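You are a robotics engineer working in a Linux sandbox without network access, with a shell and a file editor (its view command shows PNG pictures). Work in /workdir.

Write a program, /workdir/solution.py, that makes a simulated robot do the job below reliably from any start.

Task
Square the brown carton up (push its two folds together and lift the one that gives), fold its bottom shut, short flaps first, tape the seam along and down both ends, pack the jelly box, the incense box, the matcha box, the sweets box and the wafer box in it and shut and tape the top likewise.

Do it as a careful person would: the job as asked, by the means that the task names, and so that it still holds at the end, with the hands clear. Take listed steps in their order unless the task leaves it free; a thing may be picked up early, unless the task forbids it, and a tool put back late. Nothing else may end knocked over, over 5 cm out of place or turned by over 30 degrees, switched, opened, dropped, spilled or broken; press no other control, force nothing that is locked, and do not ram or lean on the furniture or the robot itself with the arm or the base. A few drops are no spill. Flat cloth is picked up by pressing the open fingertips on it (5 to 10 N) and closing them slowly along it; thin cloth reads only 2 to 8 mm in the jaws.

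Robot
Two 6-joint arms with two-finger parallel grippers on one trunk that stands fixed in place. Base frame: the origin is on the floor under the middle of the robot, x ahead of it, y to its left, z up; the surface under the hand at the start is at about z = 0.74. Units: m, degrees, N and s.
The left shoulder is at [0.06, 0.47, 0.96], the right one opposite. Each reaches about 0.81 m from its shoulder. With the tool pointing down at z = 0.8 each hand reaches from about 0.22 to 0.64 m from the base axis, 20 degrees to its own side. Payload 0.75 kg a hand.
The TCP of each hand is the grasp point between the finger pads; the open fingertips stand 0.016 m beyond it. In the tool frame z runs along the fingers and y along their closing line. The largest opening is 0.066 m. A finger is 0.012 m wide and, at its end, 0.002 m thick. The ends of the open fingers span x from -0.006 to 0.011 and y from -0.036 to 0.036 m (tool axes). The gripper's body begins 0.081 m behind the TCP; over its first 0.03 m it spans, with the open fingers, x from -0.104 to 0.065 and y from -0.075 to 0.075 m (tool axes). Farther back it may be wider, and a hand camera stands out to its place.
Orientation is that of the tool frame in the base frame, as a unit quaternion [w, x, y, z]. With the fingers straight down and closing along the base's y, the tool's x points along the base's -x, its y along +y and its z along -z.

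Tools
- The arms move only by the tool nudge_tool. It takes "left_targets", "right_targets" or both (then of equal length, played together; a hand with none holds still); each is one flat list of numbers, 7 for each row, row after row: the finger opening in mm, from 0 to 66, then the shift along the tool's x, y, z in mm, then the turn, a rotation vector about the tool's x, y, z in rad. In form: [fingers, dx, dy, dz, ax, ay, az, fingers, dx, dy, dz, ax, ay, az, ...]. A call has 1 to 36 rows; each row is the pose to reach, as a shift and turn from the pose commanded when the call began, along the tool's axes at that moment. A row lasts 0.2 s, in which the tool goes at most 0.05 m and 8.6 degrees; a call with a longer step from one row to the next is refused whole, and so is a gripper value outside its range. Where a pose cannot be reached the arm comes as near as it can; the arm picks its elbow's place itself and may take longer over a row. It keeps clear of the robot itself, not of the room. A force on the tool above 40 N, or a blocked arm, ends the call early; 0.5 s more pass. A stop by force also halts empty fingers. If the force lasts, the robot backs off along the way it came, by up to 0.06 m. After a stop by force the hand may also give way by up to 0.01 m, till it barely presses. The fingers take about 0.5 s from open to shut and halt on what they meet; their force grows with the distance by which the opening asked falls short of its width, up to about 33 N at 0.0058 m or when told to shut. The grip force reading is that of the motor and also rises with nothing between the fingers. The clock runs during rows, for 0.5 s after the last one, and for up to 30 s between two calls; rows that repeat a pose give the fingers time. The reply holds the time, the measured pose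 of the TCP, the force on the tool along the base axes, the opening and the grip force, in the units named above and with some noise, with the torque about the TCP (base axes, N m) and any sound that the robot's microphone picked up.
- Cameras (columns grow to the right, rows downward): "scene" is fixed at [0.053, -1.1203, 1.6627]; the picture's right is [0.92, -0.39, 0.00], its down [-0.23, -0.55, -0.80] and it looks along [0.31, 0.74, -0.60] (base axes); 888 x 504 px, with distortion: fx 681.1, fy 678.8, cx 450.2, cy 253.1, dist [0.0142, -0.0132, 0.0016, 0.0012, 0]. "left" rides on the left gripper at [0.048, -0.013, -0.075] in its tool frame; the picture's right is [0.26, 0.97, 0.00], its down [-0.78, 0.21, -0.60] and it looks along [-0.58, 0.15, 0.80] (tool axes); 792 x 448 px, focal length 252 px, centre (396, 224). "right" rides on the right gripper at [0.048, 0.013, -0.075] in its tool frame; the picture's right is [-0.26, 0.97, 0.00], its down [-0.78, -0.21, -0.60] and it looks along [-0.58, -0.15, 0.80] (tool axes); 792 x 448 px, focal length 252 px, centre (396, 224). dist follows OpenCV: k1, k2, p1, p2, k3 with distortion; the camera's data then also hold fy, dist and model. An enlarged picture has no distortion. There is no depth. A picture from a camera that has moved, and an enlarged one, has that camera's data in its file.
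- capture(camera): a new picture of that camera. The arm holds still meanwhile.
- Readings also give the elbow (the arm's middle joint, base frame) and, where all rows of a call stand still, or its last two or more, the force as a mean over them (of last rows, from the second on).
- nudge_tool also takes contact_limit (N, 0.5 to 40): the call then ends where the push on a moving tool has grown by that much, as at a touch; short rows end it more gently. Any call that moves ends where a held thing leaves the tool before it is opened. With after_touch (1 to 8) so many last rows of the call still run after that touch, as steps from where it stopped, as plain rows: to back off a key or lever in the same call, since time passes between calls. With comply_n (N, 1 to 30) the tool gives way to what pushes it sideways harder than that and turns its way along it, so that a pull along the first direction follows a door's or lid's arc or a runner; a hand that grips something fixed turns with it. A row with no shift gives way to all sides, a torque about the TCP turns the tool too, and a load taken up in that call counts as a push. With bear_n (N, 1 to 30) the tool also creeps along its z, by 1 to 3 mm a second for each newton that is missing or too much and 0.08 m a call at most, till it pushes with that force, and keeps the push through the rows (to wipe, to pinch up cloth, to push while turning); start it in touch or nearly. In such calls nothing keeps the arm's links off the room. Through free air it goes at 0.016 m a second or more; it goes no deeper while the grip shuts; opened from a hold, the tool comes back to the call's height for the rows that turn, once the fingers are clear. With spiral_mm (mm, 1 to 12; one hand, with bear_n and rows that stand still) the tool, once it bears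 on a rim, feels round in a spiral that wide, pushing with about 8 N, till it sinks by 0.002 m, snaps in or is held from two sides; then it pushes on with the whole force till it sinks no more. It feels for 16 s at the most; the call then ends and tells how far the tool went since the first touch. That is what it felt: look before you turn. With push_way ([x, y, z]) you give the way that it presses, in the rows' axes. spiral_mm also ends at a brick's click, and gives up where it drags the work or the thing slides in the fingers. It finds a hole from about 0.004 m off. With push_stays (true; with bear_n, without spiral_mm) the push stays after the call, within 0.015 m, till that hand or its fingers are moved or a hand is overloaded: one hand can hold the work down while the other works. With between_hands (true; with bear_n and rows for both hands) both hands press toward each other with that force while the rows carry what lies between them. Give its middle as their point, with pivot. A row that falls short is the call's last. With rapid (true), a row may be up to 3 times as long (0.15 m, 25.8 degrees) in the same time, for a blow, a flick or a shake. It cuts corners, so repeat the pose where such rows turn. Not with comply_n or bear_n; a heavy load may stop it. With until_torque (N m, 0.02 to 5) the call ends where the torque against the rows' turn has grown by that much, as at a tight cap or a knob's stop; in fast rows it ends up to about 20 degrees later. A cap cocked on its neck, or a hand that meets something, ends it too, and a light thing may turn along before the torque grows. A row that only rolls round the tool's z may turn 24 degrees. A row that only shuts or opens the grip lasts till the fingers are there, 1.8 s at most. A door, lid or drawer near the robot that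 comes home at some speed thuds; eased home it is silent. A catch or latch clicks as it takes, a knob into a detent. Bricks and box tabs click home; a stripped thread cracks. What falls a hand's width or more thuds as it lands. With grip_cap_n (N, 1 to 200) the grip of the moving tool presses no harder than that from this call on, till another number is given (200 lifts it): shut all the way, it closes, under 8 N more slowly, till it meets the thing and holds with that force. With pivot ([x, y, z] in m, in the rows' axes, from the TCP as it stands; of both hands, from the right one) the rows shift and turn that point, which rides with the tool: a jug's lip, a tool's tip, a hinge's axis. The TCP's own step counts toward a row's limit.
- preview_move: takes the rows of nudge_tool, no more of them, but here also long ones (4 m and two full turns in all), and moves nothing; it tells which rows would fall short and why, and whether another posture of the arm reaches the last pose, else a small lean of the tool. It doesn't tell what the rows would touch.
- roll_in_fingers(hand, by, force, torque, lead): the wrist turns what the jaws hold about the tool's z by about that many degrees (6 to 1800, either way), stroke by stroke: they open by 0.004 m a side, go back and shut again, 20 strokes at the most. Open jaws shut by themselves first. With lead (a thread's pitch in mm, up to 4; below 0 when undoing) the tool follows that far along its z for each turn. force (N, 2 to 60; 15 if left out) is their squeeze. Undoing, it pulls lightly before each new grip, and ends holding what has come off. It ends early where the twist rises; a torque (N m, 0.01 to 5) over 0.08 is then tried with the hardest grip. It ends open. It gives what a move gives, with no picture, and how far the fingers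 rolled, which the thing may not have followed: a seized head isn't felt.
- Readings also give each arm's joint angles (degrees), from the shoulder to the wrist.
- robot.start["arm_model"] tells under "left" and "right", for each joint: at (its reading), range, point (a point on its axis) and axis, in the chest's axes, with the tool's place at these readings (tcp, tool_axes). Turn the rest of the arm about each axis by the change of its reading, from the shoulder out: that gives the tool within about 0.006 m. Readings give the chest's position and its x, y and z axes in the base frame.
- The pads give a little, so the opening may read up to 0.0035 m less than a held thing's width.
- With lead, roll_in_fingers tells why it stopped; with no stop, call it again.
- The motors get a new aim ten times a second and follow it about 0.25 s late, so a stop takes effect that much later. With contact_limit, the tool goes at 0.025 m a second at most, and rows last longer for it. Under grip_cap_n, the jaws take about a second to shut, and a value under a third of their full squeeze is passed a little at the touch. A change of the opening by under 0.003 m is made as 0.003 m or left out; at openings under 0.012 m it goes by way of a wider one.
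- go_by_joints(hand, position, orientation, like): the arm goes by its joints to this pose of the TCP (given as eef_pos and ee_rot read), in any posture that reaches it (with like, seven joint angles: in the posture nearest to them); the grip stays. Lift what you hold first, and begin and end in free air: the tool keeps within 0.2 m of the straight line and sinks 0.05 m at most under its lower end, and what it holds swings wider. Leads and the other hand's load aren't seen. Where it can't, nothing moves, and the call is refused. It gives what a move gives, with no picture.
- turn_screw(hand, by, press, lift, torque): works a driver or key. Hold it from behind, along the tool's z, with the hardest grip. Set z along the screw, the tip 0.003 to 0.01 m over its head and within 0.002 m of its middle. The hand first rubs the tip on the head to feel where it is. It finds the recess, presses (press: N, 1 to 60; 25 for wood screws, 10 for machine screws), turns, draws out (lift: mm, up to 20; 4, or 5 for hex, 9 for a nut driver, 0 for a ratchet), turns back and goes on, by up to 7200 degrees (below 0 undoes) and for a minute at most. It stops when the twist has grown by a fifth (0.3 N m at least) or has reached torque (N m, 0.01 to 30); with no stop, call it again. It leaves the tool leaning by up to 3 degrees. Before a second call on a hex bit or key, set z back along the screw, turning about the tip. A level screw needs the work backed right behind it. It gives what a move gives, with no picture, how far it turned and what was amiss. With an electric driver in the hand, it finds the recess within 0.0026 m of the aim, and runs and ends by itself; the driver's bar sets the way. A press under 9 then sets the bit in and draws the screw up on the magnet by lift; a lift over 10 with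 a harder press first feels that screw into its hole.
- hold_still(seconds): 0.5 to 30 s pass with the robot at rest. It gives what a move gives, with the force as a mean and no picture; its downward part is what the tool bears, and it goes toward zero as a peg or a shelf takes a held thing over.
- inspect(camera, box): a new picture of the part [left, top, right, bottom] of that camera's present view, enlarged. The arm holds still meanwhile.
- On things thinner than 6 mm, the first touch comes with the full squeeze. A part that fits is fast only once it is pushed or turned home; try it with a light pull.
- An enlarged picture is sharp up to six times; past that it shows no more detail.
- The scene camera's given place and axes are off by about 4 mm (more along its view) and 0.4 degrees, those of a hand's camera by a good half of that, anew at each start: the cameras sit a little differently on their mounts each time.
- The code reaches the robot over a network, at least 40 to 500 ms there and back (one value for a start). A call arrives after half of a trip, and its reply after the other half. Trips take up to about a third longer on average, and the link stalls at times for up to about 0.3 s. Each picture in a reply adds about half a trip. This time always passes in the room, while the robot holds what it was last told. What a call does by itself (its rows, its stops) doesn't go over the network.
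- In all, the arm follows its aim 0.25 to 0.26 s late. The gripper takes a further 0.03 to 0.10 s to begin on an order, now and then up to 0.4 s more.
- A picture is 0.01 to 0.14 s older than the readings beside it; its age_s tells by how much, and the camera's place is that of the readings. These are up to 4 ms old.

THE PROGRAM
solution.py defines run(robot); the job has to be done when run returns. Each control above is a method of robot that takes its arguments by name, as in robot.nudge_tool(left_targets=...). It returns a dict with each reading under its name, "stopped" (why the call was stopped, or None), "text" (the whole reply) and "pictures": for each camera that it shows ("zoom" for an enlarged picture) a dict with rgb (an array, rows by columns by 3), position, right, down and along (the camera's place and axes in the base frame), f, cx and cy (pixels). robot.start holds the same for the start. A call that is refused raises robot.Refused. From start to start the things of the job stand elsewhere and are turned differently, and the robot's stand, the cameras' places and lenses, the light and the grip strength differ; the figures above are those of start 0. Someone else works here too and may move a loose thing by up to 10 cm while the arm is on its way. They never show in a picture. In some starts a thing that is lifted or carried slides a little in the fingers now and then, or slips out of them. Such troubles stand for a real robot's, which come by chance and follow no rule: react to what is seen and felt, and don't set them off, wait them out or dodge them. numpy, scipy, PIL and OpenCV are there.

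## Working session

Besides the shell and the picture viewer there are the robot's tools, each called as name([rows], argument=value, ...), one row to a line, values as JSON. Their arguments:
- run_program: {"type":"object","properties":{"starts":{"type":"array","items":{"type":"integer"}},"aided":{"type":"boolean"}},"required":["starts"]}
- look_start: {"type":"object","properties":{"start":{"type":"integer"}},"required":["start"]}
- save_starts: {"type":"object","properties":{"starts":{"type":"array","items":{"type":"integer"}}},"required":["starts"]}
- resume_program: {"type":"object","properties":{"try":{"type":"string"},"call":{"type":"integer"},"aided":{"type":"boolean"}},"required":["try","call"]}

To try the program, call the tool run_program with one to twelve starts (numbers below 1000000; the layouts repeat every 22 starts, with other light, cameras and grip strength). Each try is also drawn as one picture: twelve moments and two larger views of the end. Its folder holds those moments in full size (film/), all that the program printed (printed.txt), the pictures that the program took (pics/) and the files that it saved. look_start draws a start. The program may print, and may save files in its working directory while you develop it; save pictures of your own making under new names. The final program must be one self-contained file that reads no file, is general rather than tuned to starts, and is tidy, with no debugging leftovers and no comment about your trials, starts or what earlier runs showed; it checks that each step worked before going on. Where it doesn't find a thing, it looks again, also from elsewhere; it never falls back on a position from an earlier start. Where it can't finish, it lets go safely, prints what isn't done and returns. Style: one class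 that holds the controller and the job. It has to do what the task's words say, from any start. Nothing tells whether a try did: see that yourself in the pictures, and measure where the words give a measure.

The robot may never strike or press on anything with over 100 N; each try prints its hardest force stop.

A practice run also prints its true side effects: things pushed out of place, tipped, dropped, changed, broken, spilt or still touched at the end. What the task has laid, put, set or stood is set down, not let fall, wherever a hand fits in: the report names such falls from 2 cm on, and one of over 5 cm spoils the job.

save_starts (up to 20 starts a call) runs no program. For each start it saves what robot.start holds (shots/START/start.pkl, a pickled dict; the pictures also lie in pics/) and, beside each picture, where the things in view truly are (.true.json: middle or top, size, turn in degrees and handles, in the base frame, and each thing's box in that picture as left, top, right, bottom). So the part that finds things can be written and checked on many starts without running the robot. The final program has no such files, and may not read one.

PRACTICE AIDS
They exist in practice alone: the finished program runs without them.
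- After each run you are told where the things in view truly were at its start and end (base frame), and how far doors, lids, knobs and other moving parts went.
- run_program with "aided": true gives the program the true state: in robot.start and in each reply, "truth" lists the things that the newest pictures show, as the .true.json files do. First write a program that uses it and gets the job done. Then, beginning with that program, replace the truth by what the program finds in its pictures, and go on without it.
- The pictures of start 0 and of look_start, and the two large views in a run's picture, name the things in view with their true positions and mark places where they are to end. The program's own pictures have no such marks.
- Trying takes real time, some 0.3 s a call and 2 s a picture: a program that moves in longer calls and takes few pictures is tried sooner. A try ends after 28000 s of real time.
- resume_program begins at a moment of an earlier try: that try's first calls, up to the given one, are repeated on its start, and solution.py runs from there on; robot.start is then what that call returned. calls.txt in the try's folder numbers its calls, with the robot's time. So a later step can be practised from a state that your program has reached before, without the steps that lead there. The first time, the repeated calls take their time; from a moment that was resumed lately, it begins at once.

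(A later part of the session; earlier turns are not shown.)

```bash
cd /workdir; cat src/f_square.py
```

```text
    # ------------------------------------------------------------ squaring the carton up

    def note_lying(self, values):
        self.lying = values
        self.things['carton'] = lying_carton(values)

    def carton_views(self, hands, target, pitch=50, reach=0.38, spread=0.7):
        return [self.look(hand, target, 42 * SIDE[hand], pitch, reach, spread) for hand in hands]

    def see_lying(self, hands, corners):
        """Find the lying carton again, and how far it is open."""
        others = self.obstacles('carton')
        for reach, spread in (((0.05, 0.05, 20), 0.7), ((0.15, 0.15, 60), 2.0)):
            views = self.carton_views(hands, lying(*self.lying)[:3, 3], 58, 0.4, spread)
            options = []
            for corner in corners:
                _, guess = search(lying_carton, vec(*self.lying[:3], corner), reach, (0.012, 0.012, 5),
                                  views, others)
                options.append(search(lying_carton, guess, (0.012, 0.012, 5), (0.004, 0.004, 1.6),
                                      views, others))
            score, guess = max(options, key=lambda option: option[0])
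            found = fit(lying_carton, guess, (0.008, 0.008, 3, 8 if guess[3] > FLAT else 0.01), views,
                        others, (0.012, 0.008, 0.005, 0.003, 0.002))
            if score > 0.25 * len(views) and found.share > 0.5:
                return self.note_lying(found.values)
        raise RuntimeError('the lying carton was not found')

    def drag_flat(self, goal, press):
        """Slide the flat carton toward x, y, yaw under the open fingers of the right hand.

        It only turns while it slides, so small circles lengthen the way where that is needed.
        """
        spot = vec(0.085, 0, 2 * BOARD)
        start, end = (apply(level(*values[:3]), spot) for values in (self.lying, goal))
        turn = wrap(goal[2] - self.lying[2])
        loops = max(0, math.ceil((abs(turn) * 0.007 - norm(end - start)) / 0.09))
        points = list(np.linspace(start, end, 6))
        points += [end + 0.015 * (heading(angle) - X) for angle in range(45, 360 * loops + 1, 45)]
        lengths = np.cumsum([0] + [norm(b - a) + 1e-4 for a, b in zip(points, points[1:])])
        ways = []
        for facing in range(0, 360, 45):
            way = [tips_at(point - press * Z, leaning(heading(facing + turn * length / lengths[-1]), 0),
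                           0.016) for point, length in zip(points, lengths)]
            ways.append([shifted(way[0], 0.06 * Z), *way, shifted(way[-1], 0.06 * Z)])
        way = max(ways, key=lambda way: min(self.entry('right', way[:7] + way[-2:])[0], 10)
                  + way[1][0, 0] + way[-1][0, 0])
        self.enter({'right': way}, WIDE)
        self.move('right', shifted(way[1], (press + 0.008) * Z), speed=0.06)
        error = self.feel_bottom('right') - spot[2]
        self.move('right', *(shifted(tool, error * Z) for tool in way[1:]), speed=0.08)
        self.note_lying(vec(*goal, FLAT))

    @staticmethod
    def anchor_way(flat):
        """The left hand's way to where its shut fingers stand on the table behind the near fold."""
        frame = level(*flat[:3])
        tool = frame @ tips_at(vec(-0.12, 0, 0.002), axes(X * sin(48) - Z * cos(48), -Y), 0.016)
        return [shifted(tool, frame[:3, :3] @ by) for by in (vec(-0.05, 0, 0.1), vec(-0.008, 0, 0.015))] + [tool]

    @staticmethod
    def pusher(flat, corner, ahead, above=0.0):
        """The right hand with its tips at the far fold, or so far ahead, at this corner angle."""
        tips = vec(0.1135 + WIDTH * cos(corner) - ahead, 0, 0.0074 + 0.144 * sin(corner) + above)
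        return level(*flat[:3]) @ tips_at(tips, leaning(X, 25), 0.016)

    def bring_flat(self):
        """Slide the flat carton to a place at which both hands get at its folds."""
        goals = [vec(x, y, yaw) for x in (0.41, 0.43, 0.395) for yaw in (-90, -80, -100)
                 for y in (-0.15, -0.135, -0.122)]
        rooms = [self.room_at_fold(goal) for goal in goals]
        goal = goals[int(np.argmax(np.minimum(rooms, 0.02)))]
        press = 0.003
        for _ in range(8):
            miss = self.lying[:3] - goal
            if norm(miss[:2]) < 0.01 and abs(wrap(miss[2])) < 4:
                return
            before = self.lying
            try:
                self.drag_flat(goal - (0.02 if abs(wrap(miss[2])) > 35 else 0) * X, press)
            except RuntimeError as trouble:
                self.recover(trouble)
                press -= 0.004
            self.see_lying(['right'], [FLAT])
            if norm(((self.lying - before) * (1, 1, 0.002, 0))) < 0.3 * norm(miss * (1, 1, 0.002)):
                press += 0.002
        raise RuntimeError('the flat carton does not slide')

    def room_at_fold(self, flat):
        tool = self.pusher(flat, 0, -0.017)
        return distance(apply(tool, np.concatenate(hand_hulls('right', WIDE))), self.obstacles('carton'))

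    def tip_height(self, hand):
        return apply(self.tool(hand), 0.016 * Z)[2] - TABLE

    def feel_bottom(self, hand):
        """Lower a hand until its tips stand on something, and tell at what height they read."""
        for _ in range(7):
            before = self.tip_height(hand)
            self.shift(hand, -0.003 * Z)
            if before - self.tip_height(hand) < 0.0012:
                break
        return self.tip_height(hand)

    def meet_fold(self, flat, height):
        """Bring the right hand's tips to the far fold, at this height, for the flat carton only
        opens to a push on the very line of its folds. Tell how much higher they have to aim."""
        table = self.feel_bottom('right') - 0.0034
        above = table + height - 0.0074
        for ahead in (-0.018, -0.012, -0.007, -0.003, 0.001):
            self.move('right', self.pusher(flat, 0, ahead, above), speed=0.03)
            above += 0.7 * (table + height - self.tip_height('right'))
        return above

    def open_flat(self, height, firmness, farthest):
        """Push the folds together, lift the one that gives and bend it past square to its stop."""
        flat, corner = self.lying, self.lying[3] - FLAT if self.lying[3] >= 10 else 0
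        anchor, near = self.anchor_way(flat), self.pusher(flat, corner, -0.018)
        lift = [self.pusher(flat, angle, firmness) for angle in (corner, 5, 10, 20, 30, 45, 60, 75, 86)
                if angle >= corner]
        bend = [self.pusher(flat, angle, np.interp(angle, (115, 130, 165), (0.018, 0.015, -0.002)), -0.002)
                for angle in (100, 115, 130, farthest)]
        bend += [self.pusher(flat, angle, -0.002, -0.002) for angle in (135, 120)]
        away = [self.pusher(flat, 110, -0.002, 0.05), self.pusher(flat, 90, -0.05, 0.09)]
        push = [shifted(near, 0.1 * Z), shifted(near, 0.015 * Z), near]
        self.enter({'left': anchor}, 0)
        self.enter({'right': push + lift + bend + away}, WIDE)
        self.follow({'left': anchor[1:2], 'right': push[1:2]})
        self.follow({'left': anchor[2:], 'right': push[2:]}, speed=0.03)
        self.feel_bottom('left')
        self.move('right', shifted(lift[0], Z * (0 if corner else self.meet_fold(flat, height))), speed=0.03)
        self.move('right', *lift[1:], speed=0.05)
        self.move('left', shifted(anchor[2], 0.02 * Z - 0.05 * heading(flat[2])),
                  shifted(anchor[0], 0.1 * Z - 0.06 * heading(flat[2])))
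        self.note_lying(vec(*flat[:3], 90))
        with contextlib.suppress(RuntimeError):
            self.move('right', *bend[:4], speed=0.05, hold=20)
        self.move('right', *bend[4:], *away, speed=0.08)

    def square_up(self):
        for manner in ((0.0082, 0.023, 145), (0.0095, 0.026, 152), (0.007, 0.026, 158),
                       (0.011, 0.03, 165), (0.0082, 0.032, 150), (0.0055, 0.026, 155)):
            if abs(self.lying[3] - 90) < 9:
                return
            try:
                if self.lying[3] < 10:
                    self.bring_flat()
                    if len(self.flats) < 2:
                        self.calibrate(self.lying, 5)
                self.open_flat(*manner)
            except RuntimeError as trouble:
                self.recover(trouble)
            self.see_lying(HANDS, CORNERS)
        if abs(self.lying[3] - 90) >= 9:
            raise TimeoutError('the carton does not stay square')

    def stand_way(self):
        """The right hand's way that pinches the lying tube's upper wall and stands it on the bench."""
        start, ways = lying(*self.lying), []
        pinch = heading(self.lying[3]) * WIDTH / 2 + vec(0, BOARD / 2, LONG_HINGE)
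        for turn, side in itertools.product((180, -180), (X, -X)):
            grips = [pose(pinch + back * Z, axes(-Z * cos(dip) - Y * sin(dip), side))
                     for dip, back in ((28, 0.108), (28, 0.05), (25, 0.005), (3, 0))]
            goal = BENCH[ON_FLAPS] + (-0.01, 0, turn)
            frames = [shifted(start, 0.03 * Z)]
            frames += [pose((0.41, -0.15, 0.9), about_y(pitch) @ axes(-X, -Y)) for pitch in range(0, 90, 15)]
            frames += [level(*place, 0.9) for place in np.linspace((0.41, -0.15, -90), goal, 7)]
            frames += [level(*goal, ON_FLAPS - 0.001), level(*goal, ON_FLAPS + 0.1)]
            ways.append([start @ grip for grip in grips] + [frame @ grips[-1] for frame in frames])
        return max(ways, key=lambda way: self.entry('right', way)[0])

    def pinch_card(self, *hands):
        for hand in hands:
            self.arms[hand].opening = 0
        self.play({hand: [self.arms[hand].joints] * 4 for hand in hands})
        if not all(0.001 < self.read_opening(hand) < 0.008 for hand in hands):
            raise RuntimeError('the carton is not in the fingers')

    def stand_up(self):
        """Stand the lying tube up, its bottom upward."""
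        way = self.stand_way()
        self.go_home('left')
        self.enter({'right': way}, WIDE)
        self.move('right', *way[1:4], speed=0.08)
        self.pinch_card('right')
        self.move('right', *way[4:-2], speed=0.09)
        self.move('right', way[-2], speed=0.05)
        self.grip('right', 0.03)
        self.move('right', way[-1])
        self.note_standing(ON_FLAPS, vec(*BENCH[ON_FLAPS], 90, 0, 0, 0, 0))

    def set_up_carton(self):
        """Square the carton up and stand it up, from wherever it gets to."""
        for _ in range(4):
            self.square_up()
            before = self.lying
            try:
                self.stand_up()
                return self.see_standing()
            except RuntimeError as trouble:
                self.recover(trouble)
            try:
                self.note_lying(before)
                self.see_lying(HANDS, CORNERS)
            except RuntimeError:
                self.note_standing(ON_FLAPS, vec(0.39, -0.1, -90, 90, 0, 0, 0, 0))
                return self.see_standing()
        raise TimeoutError('the carton could not be stood up')
```

```bash
cd /workdir; cat lab.py
```

```text
"dev harness: logs calls, pictures and truth around prog.Packer"
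import sys,pickle,time,glob,traceback
sys.path.insert(0,'/workdir')
from prog import *
import prog
np.set_printoptions(precision=4,suppress=True,linewidth=170)
fm=lambda v,n=0:'None' if v is None else ','.join(f'{x:.{n}f}' for x in np.ravel(v))
class Lab(Packer):
    quiet=False
    def __init__(s,robot,state=None):
        if state:
            r,t=state.split(':');s.__dict__.update(pickle.load(open(glob.glob(f'/workdir/runs/{r}{"" if "_" in r else "_*"}/st_{t}.pkl')[0],'rb')));s.robot=robot;s.sounds=[]
            s.__dict__.setdefault('seen',True)
            if 'gun' not in vars(s): s.gun,s.gun_out,s.gun_home=s.gun_home,s.gun_place is not None,s.gun_place
        else:
            s.n=0;s.T={};s.now={};s.k=0;s.note(robot.start);super().__init__(robot)
    def note(s,r):
        if 'truth' in r: s.now={t['name'].replace('brown carton ',''):t for t in r['truth']};s.T.update(s.now)
        for l in r['text'].split('\n'):
            if any(k in l.lower() for k in('sound','heard','stop','short')) and not l.startswith('stops so') and not(s.quiet and set(l.replace(',','').split()[1:])=={'rip'}): print(f'   !{s.n}',l[:170])
    def call(s,control,**a):
        s.n+=1
        try: r=super().call(control,**a)
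        except RuntimeError:
            if 'like' in a: print('   refused',s.n,a['hand'],fm(s.read_joints(a['hand'])),'->',fm(np.delete(a['like'],2)),'at',fm(s.reply[a['hand']+'_eef_pos'],3),'->',fm(a['position'],3))
            raise
        s.note(r)
        if 'out of reach' in r['text'] or r.get('stopped'): print('     q',*[fm(s.read_joints(h))+' F'+fm(r[h+'_ft_force']) for h in HANDS if h+'_targets' in a])
        return r
    def picture(s,camera):
        v=super().picture(camera);d={k:x for k,x in vars(v).items() if k in('name','given','pose','rgb','focal','centre','dist','joints','table')}
        d['mask']=np.packbits(np.isnan(v.log[...,0]));d['truth']=dict(s.T);d['now']=list(s.now);d['call']=s.n;d['tag']=getattr(s,'tag','')
        pickle.dump(d,open(f'v{s.n:04d}_{camera}.pkl','wb'));return v
    def save(s,name):
        pickle.dump({k:v for k,v in vars(s).items() if k!='robot'},open(f'st_{name}.pkl','wb'));print(f'[{name} call {s.n} t={s.reply["clock"]:.0f}]')
def loadv(f):
    d=pickle.load(open(f,'rb'));v=SimpleNamespace(**d);v.log=np.log(v.rgb.astype(np.float32)+6);v.log[np.unpackbits(v.mask)[:v.log[...,0].size].reshape(v.log.shape[:2])>0]=np.nan;v.file=f
    v.soft=cv2.GaussianBlur(v.log,(0,0),1.0);v.tint=v.soft@np.float32([[1,1],[-1.9,0],[0.9,-1]]);return v
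def views(run,pat='*'):
    V=[loadv(f) for f in sorted(glob.glob(f'/workdir/runs/{run}{"" if "_" in run else "_*"}/v{pat}.pkl'))];t={}
    for v in V:
        if not hasattr(v,'table'):
            L=t.setdefault(v.name,[])
            if len(L)<5: L.append(commonest(table_tints(v,[])))
            v.table=np.median(L,axis=0)
    return V
def draw(v,shape,others=(),col=(0,0,255),im=None):
    im=v.rgb.copy() if im is None else im
    for u in project(v,rims(shape)[0][seen_rims(v,shape,list(others))]):
        if np.abs(u).max()<3000: cv2.circle(im,(int(u[0]*4-2),int(u[1]*4-2)),3,col,-1,cv2.LINE_AA,2)
    return im
def sheet(ims,cols=3,w=528,crop=None):
    from PIL import Image
    ims=[i[crop[1]:crop[3],crop[0]:crop[2]] if crop else i for i in ims];h=int(w*ims[0].shape[0]/ims[0].shape[1]);ims=[cv2.resize(i,(w,h),interpolation=cv2.INTER_AREA) for i in ims];ims+=[ims[0]*0]*(-len(ims)%cols)
    Image.fromarray(np.vstack([np.hstack(ims[k:k+cols]) for k in range(0,len(ims),cols)])).save('/workdir/v/a.png')
class Fake:
    "kinematic stand-in for the robot"
    class Refused(Exception): pass
    def __init__(s,k):
        s.start=pickle.load(open(f'/workdir/shots/{k}/start.pkl','rb'));s.r={k:v for k,v in s.start.items() if k!='pictures'};s.r['text']='';s.t=0
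        s.q={h:np.delete(vec(*s.r[h+'_joint angles']),2) for h in HANDS};s.mount={h:inverse(links(h,s.q[h])[2])@camera_frame(s.start['pictures'][h]) for h in HANDS}
    def out(s):
        for h in HANDS:
            q=s.q[h]+sag(h,s.q[h]);T=links(h,q)[2];s.r[h+'_joint angles']=list(np.insert(q,2,0));s.r[h+'_eef_pos']=list(T[:3,3]);s.r[h+'_ee_rot']=list(np.roll(Rotation.from_matrix(T[:3,:3]).as_quat(),1))
        s.r['clock']=s.t;return dict(s.r)
    def go_by_joints(s,hand,position,orientation,like): q=np.delete(vec(*like),2);s.t+=1+np.abs(q-s.q[hand]).max()/45;s.q[hand]=q;return s.out()
    def hold_still(s,seconds): s.t+=seconds;return s.out()
    def nudge_tool(s,**a):
        for h in HANDS:
            if h+'_targets' in a:
                T=links(h,s.q[h])[2];rows=np.reshape(a[h+'_targets'],(-1,7))
                for r in rows: s.q[h]=min(solve(h,T@pose(r[1:4]/1000,spin(np.degrees(r[4:])))),key=lambda q:np.abs(q-s.q[h]).max())
                s.r[h+'_opening']=r[0]/1000
        s.t+=0.2*len(rows)+0.8;return s.out()
    def capture(s,camera):
        p=dict(s.start['pictures'][camera])
        if camera in HANDS: T=links(camera,s.q[camera]+sag(camera,s.q[camera]))[2]@s.mount[camera];p.update(position=T[:3,3],right=T[:3,0],down=T[:3,1],along=T[:3,2])
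        return dict(pictures={camera:p},text='')
def cal(k):
    V=views(f'065_start{k}');s=Packer(Fake(k));E,flat=pickle.load(open(f'runs/065_start{k}/cal.pkl','rb'))
    for h in HANDS: s.arms[h].errors=E[h] if isinstance(E,dict) else E[HANDS.index(h)]
    for v in V[1:]: v.pose=s.true_camera(v.name,v.joints,v.given)
    return s,V,flat
def cparts(w,fl={}):
    TH=BOARD;e=vec(cos(w),0,sin(w));c0=vec(-.11,0,TH/2);c1=vec(.11,0,TH/2);c2=c1+.15*e;c3=c0+.15*e;out={}
    for n,a,b,hh in(('front',c0,c1,.0505),('right',c1,c2,.0465),('back',c2,c3,.0505),('left',c3,c0,.0465)):
        t=unit(b-a);inn=np.cross(t,Y);m=(a+b)/2-inn*TH/2;out[n+' wall' if n!='front' else 'brown carton']=m
        for e_,sg in(('top',1),('bottom',-1)):
            k=f'{n} {e_} flap';f=fl.get(k,0);out[k]=m+vec(0,sg*hh,0)+.0382*(vec(0,sg,0)*cos(f)+inn*sin(f))
    return out
def ctrue(N,w0=90):
    "true carton from truth: root, axes, corner, middle"
    w=next((t['now'] if n!='back wall' else 180-t['now'] for n,t in N.items() if n.endswith('wall')),w0)
    P=cparts(w,{n:t['now'] for n,t in N.items() if 'flap' in n});ks=[k for k in P if k in N]
    if len(ks)<3: return None
    A=np.array([P[k] for k in ks]);B=np.array([N[k]['centre'] for k in ks]);R=Rotation.align_vectors(B-B.mean(0),A-A.mean(0))[0].as_matrix();c=B.mean(0)-R@A.mean(0)
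    return c,R,w,c+R@vec(.075*cos(w),0,.075*sin(w)+BOARD/2)
def ctext(N):
    r=ctrue(N)
    if r is None: return 'unseen'
    c,R,w,m=r;up=int(np.abs(R[2]).argmax())
    return (f'root {fm(c[:2]*1000)}' if up==2 else f'mid {fm(m*1000)}')+f' yaw {bearing(R[:,0]):.1f} {"-+"[int(R[2,up]>0)]}{"uvn"[up]} tilt {np.degrees(np.arccos(abs(R[2,up]))):.0f} w {w:.0f} '+' '.join(f"{''.join(x[0] for x in n.split()[:2])}={t['now']:.0f}" for n,t in sorted(N.items()) if 'flap' in n and abs(t['now'])>2.5)
def traced(cls,names):
    "print a line after each of these methods"
    for name,show in names.items():
        def wrapm(f,name,show):
            def g(s,*a,**k):
                try: r=f(s,*a,**k)
                except RuntimeError as e: print(f'#{s.n} {name} RAISED {e}');raise
                x=show(s,r,*a)
                if x is not None: print(f'#{s.n} {name} {x}')
                return r
            return g
        setattr(cls,name,wrapm(getattr(cls,name),name,show))
def boxerr(s,n):
    t=s.T.get(n+' box');b=s.boxes[n]
    return f"{fm((b.values[:2]-t['centre'][:2])*1000)},{wrap(b.values[2]-t['yaw'],180):.0f}"+(f" tilt{t['tilt']}" if t['tilt'] else '') if t else '?'
def gtext(g): z=g[:3,2];return f'{np.degrees(np.arctan2(z[0],-z[2])):.0f}/{np.degrees(np.arcsin(z[1])):.0f}'
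traced(Lab,{'shift_box':lambda s,r,n,h,g,p:f'{n} {h[0]} {gtext(g)} off {fm((s.boxes[n].values-p)[:2]*1000)},{wrap((s.boxes[n].values-p)[2],180):.0f} err {boxerr(s,n)}',
 'rake_box':lambda s,r,n,h,w,o:f'{n} {h[0]} pull {fm((w[3]-w[2])[:2,3]*1000)} now {fm(s.boxes[n].values*(1000,1000,1))} err {boxerr(s,n)}',
 'find_boxes':lambda s,r,*N:' '.join(f'{n[0]}:{boxerr(s,n)}' for n in N),
 'see_lying':lambda s,r,*a:f'{fm(s.lying*(1000,1000,1,1))} | {ctext(s.now)}','calibrate':lambda s,r,*a:f'{fm(s.lying*(1000,1000,1,1),1)} | {ctext(s.now)}'})

def strue(N,old):
    "truth as standing values"
    r=ctrue(N,old[3])
    if r is None: return None
    c,R,w,m=r
    if abs(R[2,1])<.9: return None
    end='top' if R[2,1]>0 else 'bottom';yaw=bearing(R[:,0]);v=vec(m[0],m[1],yaw,w if end=='bottom' else 180-w,*[np.nan]*4)
    if wrap(yaw+65)**2>8100: v[2]=wrap(yaw+180)
    for n,t in N.items():
        if n.endswith(end+' flap'):
            P=cparts(w);o=R@(P[n.split()[0]+' wall' if not n.startswith('front') else 'brown carton']-vec(.075*cos(w),0,.075*sin(w)));v[4+int(round((bearing(o)-v[2]+90)/90))%4]=t['now']
    return v
def _see(s,f=Lab.see_standing):
    s.tag=dict(height=s.height,before=s.standing.copy(),others=s.obstacles('carton'));f(s);s.tag='';t=strue(s.now,s.standing)
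    if t is None: print(f'#{s.n} see',fm(s.standing*SC),'|',ctext(s.now));return
    t=np.where(np.isnan(t),s.standing,t);print(f'#{s.n} true',fm(t*SC),'err',fm((s.standing-t)*SC),f'score {SCORES[-1]:.0f}','taped'*s.taped,'' if abs(ctrue(s.now)[1][2,1])>.997 else ctext(s.now))
    if getattr(s,'cheat',0): s.note_standing(s.height,t-s.bias)
SC=vec(1000,1000,1,1,1,1,1,1);Lab.see_standing=_see;Lab.bias=0
def why(s,h,way):
    "postures along a way, both branches, ignoring slack"
    P=filled(way)
    for q in s.postures(h,way[0]):
        o=[]
        for T in P:
            S=s.postures(h,T)
            if not S: o.append('OUT '+fm(T[:3,3]*1000));break
            q1=min(S,key=lambda x:np.abs(x-q).max());j=np.abs(q1-q).max();q=q1
            if any(T is W or np.allclose(T,W,atol=1e-6) for W in way): o.append(f'{slack(h,q):.0f}'+(f'({fm(q)})' if slack(h,q)<3 or abs(q[4])<5 else ''))
            if j>70: o.append('JUMP')
        print(h,*o)

def gtrue(s):
    "true gun in the right hand: H (mm), theta, a"
    g=s.now.get('red tape gun')
    if not g: return 'gun unseen'
    B=inverse(s.tool('right'));H=apply(B,vec(*g['handles'][0]));v=apply(B,vec(*g['centre']))-H
    return f"H {fm(H*1000)} th {np.degrees(np.arctan2(v[0],v[2])):.1f} a {np.degrees(np.arcsin(abs(v[1])/norm(v)))-10:.1f} o {s.read_opening('right')*1000:.1f}"
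def btrue(s,n):
    t=s.now.get(n+' box')
    return f"{n} {fm(apply(inverse(s.carton),vec(*t['centre']))*1000)} yaw {wrap(t['yaw']-s.standing[2]-90,180):.0f} tilt {t['tilt']}" if t else n+' unseen'
traced(Lab,{'see_held_gun':lambda s,r,*a:gtrue(s)+f' est {fm(s.gun_in_hand[:3,3]*1000)} {bearing(s.gun_in_hand[[2,0],0]):.1f}','tail_length':lambda s,r,h:f'{h} {r*1000:.0f}','find_gun':lambda s,r:gerr(s),'put_gun_back':lambda s,r:gerr(s),'slide_gun':lambda s,r,g:gerr(s),'see_packed':lambda s,r,N:'; '.join(btrue(s,k)+(' e'+boxerr(s,k))*(k in N) for k in BOXES if s.boxes[k].base>TABLE and(k==N[0] or N==['sweets']))+' | '+ctext(s.now)[:32],
 'wedge_short_flaps':lambda s,r,*a:ctext(s.now)})
Lab.quiet=True
traced(Lab,{'roll_tape':lambda s,r,n:n+' '+''.join(x[0] for x in r)})

SCORES=[];_ms=prog.match_standing
def _m(*a):
    r=_ms(*a);SCORES.append(r[0])
    if r[0]<=90: print('   low score',round(r[0]))
    return r
prog.match_standing=_m
def gerr(s):
    g=s.T.get('red tape gun');return f"at {fm(s.gun[:2,3]*1000)},{bearing(s.gun[:,0]):.0f} true {fm(vec(*g['handles'][0])*1000)},{g['yaw']} tilt {g['tilt']}"
NAMES="cal found parked stand shut taped over packed shut2 done".split()
def _stages(s,f=Lab.stages):
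    def saving(step,name):
        def g(): step();s.save(name)
        return g
    S=[(t,saving(step,n)) for (t,step),n in zip(f(s),NAMES)];return S[s.first:s.last]
Lab.stages=_stages
def main(robot,state=None,last=None,cls=Lab,first=None,**flags):
    "run the job with the log in a file"
    out=sys.stdout;sys.stdout=open('log.txt','w',buffering=1);t0=time.process_time()
    try:
        s=cls(robot,state);s.__dict__.update(flags)
        s.first=NAMES.index(first) if first else NAMES.index(state.split(':')[1])+1 if state else 0;s.last=NAMES.index(last)+1 if last else None
        s.work()
    except Exception: traceback.print_exc(file=sys.stdout)
    finally: sys.stdout.close();sys.stdout=out
    L=open('log.txt').read().strip().split('\n');print(L[-1][:150],'| troubles',sum(l.startswith('Trouble') for l in L),f'cpu {time.process_time()-t0:.0f}')

class Step(Lab):
    "splits moves into short calls and prints the truth after each"
    on=0;chunk=3
    def tipc(s,h):
        F=level(*s.lying[:3]) if s.carton is None else s.carton
        return f"{h[0]} tip {fm(apply(inverse(F)@s.tool(h),.016*Z)*1000)} lag {fm((s.aim(h)-s.tool(h))[:3,3]@F[:3,:3]*1000)} o{s.read_opening(h)*1000:.0f}"
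    def send(s,begin,rows,options):
        if not s.on: return super().send(begin,rows,options)
        n=super().send(begin,rows[:s.chunk],options);F=level(*s.lying[:3]) if s.carton is None else s.carton
        print(f' {s.n}',*[f"{h[0]} tip {fm(apply(inverse(F)@s.tool(h),.016*Z)*1000)} F {fm(vec(*s.reply[h+'_ft_force'])@F[:3,:3])} o{s.read_opening(h)*1000:.0f}" for h in HANDS],'|',ctext(s.now));return n
def pick(robot,*states):
    "the saved state that this resumed try begins at"
    def off(st):
        r,t=st.split(':');R=pickle.load(open(glob.glob(f'/workdir/runs/{r}{"" if "_" in r else "_*"}/st_{t}.pkl')[0],'rb'))['reply']
        return sum(np.abs(vec(*R[h+'_joint angles'])-robot.start[h+'_joint angles']).sum() for h in HANDS)
    return min(states,key=off)
```

```bash
cd /workdir; for k in 0 1 9; do echo "== $k"; head -70 runs/098_start$k/log.txt | cut -c1-200; done
```

```text
== 0
#50 calibrate 371.2,-257.5,-16.1,2.0 | root 373,-259 yaw -16.5 +n tilt 0 w 2 
[cal call 50 t=166]
#54 find_gun at 353,-577,1 true 351,-579,769,0.0 tilt 0
#60 find_boxes j:-6,-0,0 i:-5,1,0 m:-6,0,-3 s:-5,-1,1 w:-2,2,-0
[found call 60 t=207]
#72 shift_box jelly l 0/0 off -0,-1,0 err -2,1,0
#84 shift_box sweets l 0/0 off 0,-2,0 err -3,0,0
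#96 shift_box wafer l 0/0 off 1,-1,0 err -2,1,0
#108 shift_box incense l 0/0 off 2,-2,0 err -2,1,0
#121 shift_box matcha l 12/-0 off 1,-3,0 err -2,1,0
[parked call 121 t=318]
#131 see_lying 343,-130,-73,2 | root 344,-130 yaw -73.9 +n tilt 0 w 2 
#138 see_lying 389,-138,-87,2 | root 391,-138 yaw -87.2 +n tilt 0 w 2 
#146 see_lying 412,-130,-103,2 | root 414,-130 yaw -103.0 +n tilt 0 w 2 
#173 calibrate 412.8,-129.4,-102.8,2.0 | root 414,-130 yaw -103.0 +n tilt 0 w 2 
#201 see_lying 413,-74,-104,31 | root 414,-74 yaw -103.8 +n tilt 0 w 31 
#215 see_lying 433,-17,-105,25 | root 435,-18 yaw -105.3 +n tilt 0 w 24 
#230 see_lying 440,8,-105,21 | root 441,7 yaw -105.4 +n tilt 0 w 21 
#245 see_lying 485,87,-100,90 | root 487,85 yaw -100.0 +n tilt 0 w 90 
Trouble: the way from [0.329 0.113 0.895] is out of reach for the right hand
#252 see_lying 485,84,-100,91 | root 487,85 yaw -100.0 +n tilt 0 w 90 
Trouble: the way from [0.329 0.113 0.895] is out of reach for the right hand
#259 see_lying 484,79,-100,93 | root 487,85 yaw -100.0 +n tilt 0 w 90 
Trouble: the way from [0.329 0.113 0.895] is out of reach for the right hand
#266 see_lying 486,95,-100,87 | root 487,85 yaw -100.0 +n tilt 0 w 90 
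Trouble: the way from [0.329 0.113 0.895] is out of reach for the right hand
#273 see_lying 487,98,-100,85 | root 487,85 yaw -100.0 +n tilt 0 w 90 
Trouble: the carton could not be stood up
Not done: squaring the carton up, folding the bottom shut, taping the bottom, turning the carton over, packing the boxes, folding the top shut, taping the top
== 1
#49 calibrate 534.4,-283.8,-90.3,2.0 | root 533,-286 yaw -90.3 +n tilt 0 w 2 
[cal call 49 t=150]
#53 find_gun at 396,-671,-4 true 393,-674,769,-4.0 tilt 0
#59 find_boxes j:1,1,-0 i:1,2,-0 m:1,2,-0 s:2,3,0 w:1,2,0
[found call 59 t=189]
#71 shift_box jelly l 0/0 off 0,-1,0 err 1,1,0
#83 shift_box sweets l 0/0 off -0,4,-0 err 2,1,-0
#95 shift_box wafer l 12/-0 off 0,3,-0 err 1,2,-0
#107 shift_box incense l 12/5 off 1,4,-0 err 1,1,-0
#123 shift_box matcha r 45/-0 off -0,-3,-2 err 1,-1,-2
#136 shift_box matcha l 0/0 off 1,2,-0 err 1,1,-0
[parked call 136 t=330]
#144 see_lying 468,-203,-108,2 | root 466,-205 yaw -107.7 +n tilt 0 w 2 
#151 see_lying 417,-157,-94,2 | root 416,-157 yaw -94.0 +n tilt 0 w 2 
#159 see_lying 408,-155,-90,2 | root 407,-156 yaw -90.3 +n tilt 0 w 2 
#187 calibrate 408.3,-154.4,-90.1,2.0 | root 407,-155 yaw -90.3 +n tilt 0 w 2 
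#210 see_lying 409,-146,-91,2 | root 407,-147 yaw -90.5 +n tilt 0 w 2 
#232 see_lying 407,-137,-91,2 | root 405,-138 yaw -90.7 +n tilt 0 w 2 
#240 see_lying 410,-145,-90,2 | root 408,-146 yaw -90.2 +n tilt 0 w 2 
#267 see_lying RAISED the lying carton was not found
Trouble: the lying carton was not found
Trouble: the carton is not in the fingers
#285 see_lying RAISED the lying carton was not found
   low score -21
   low score -62
   low score -6
   low score -4
   low score -27
   low score -8
Trouble: the standing carton was not found
Trouble: the carton is not in the fingers
#316 see_lying RAISED the lying carton was not found
   low score -45
   low score -81
   low score -22
   low score -43
   low score -18
   low score -37
Trouble: the standing carton was not found
Not done: squaring the carton up, folding the bottom shut, taping the bottom, turning the carton over, packing the boxes, folding the top shut, taping the top
== 9
#48 calibrate 466.6,-245.3,-60.9,2.0 | root 460,-246 yaw -61.0 +n tilt 0 w 2 
[cal call 48 t=150]
#52 find_gun at 395,-627,4 true 389,-629,769,4.0 tilt 0
#56 find_boxes j:4,7,-0 i:5,4,0 m:6,4,-0 s:2,5,2 w:5,7,0
[found call 56 t=180]
#69 shift_box sweets l 0/0 off -2,2,-0 err 4,-0,-0
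#81 shift_box jelly l 0/0 off -3,2,-0 err 4,2,-0
#87 shift_box RAISED the left hand cannot reach [ 0.441 -0.023  0.838]
Trouble: the left hand cannot reach [ 0.441 -0.023  0.838]
#94 find_boxes j:2,5,0 i:4,5,1 m:6,4,-0 s:2,5,1 w:5,7,0
#107 shift_box incense l 24/-5 off 2,-1,1 err 5,2,1
#122 shift_box wafer l 35/-0 off 1,-1,0 err 5,1,0
#136 find_boxes m:6,5,1
#136 rake_box matcha r pull -93,130 now 603,-108,-55 err 6,5,1
#147 rake_box matcha r pull -102,123 now 513,-6,-54 err 7,2,-0
   !156 stopped in row 9 (left hand): the held thing left the tool; the commanded pose is now the measured one
     q 44,46,59,-4,72,55 F-3,4,-0
#156 shift_box RAISED a move was cut short: stopped in row 9 (left hand): the held thing left the tool; the commanded pose is now the measured one
Trouble: a move was cut short: stopped in row 9 (left hand): the held thing left the tool; the commanded pose is now the measured one
#165 find_boxes j:2,5,0 i:3,7,1 m:4,6,1 s:2,5,1 w:5,7,-3
#178 shift_box matcha l 0/0 off -1,1,0 err 4,-0,0
[parked call 178 t=454]
#186 see_lying 405,-179,-77,2 | root 397,-180 yaw -77.6 +n tilt 0 w 2 
#193 see_lying 417,-156,-93,2 | root 410,-157 yaw -93.7 +n tilt 0 w 2 
#224 calibrate 416.1,-156.4,-93.5,2.0 | root 410,-157 yaw -93.7 +n tilt 0 w 2 
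#247 see_lying 417,-147,-93,2 | root 409,-147 yaw -93.2 +n tilt 0 w 2 
#268 see_lying 415,-139,-93,2 | root 408,-139 yaw -93.4 +n tilt 0 w 2 
#275 see_lying 415,-158,-91,2 | root 409,-158 yaw -91.8 +n tilt 0 w 2 
   !292 stopped in row 19 (right hand): the force on the tool passed its limit at 40 N (the readings are from after the stop); the commanded pose is now the measured one
     q 33,25,100,34,41,-72 F6,5,-0
#298 see_lying 430,-139,-92,91 | root 424,-111 yaw -92.3 +n tilt 0 w 80 
   low score 74
   low score 33
#315 true 347,-54,-89,79,-1,0,0,-0 err 8,11,0,9,2,-22,1,1 score 175  
[stand call 315 t=856]
   low score -32
   low score -66
   low score 60
   low score -40
   low score -29
   low score -26
Trouble: the standing carton was not found
   low score -57
   low score -78
   low score 32
   low score -26
   low score 36
   low score -31
Trouble: the standing carton was not found
   low score -20
   low score -31
   low score 16
   low score -15
   low score -52
   low score -33
Trouble: the standing carton was not found
Not done: folding the bottom shut, taping the bottom, turning the carton over, packing the boxes, folding the top shut, taping the top
```

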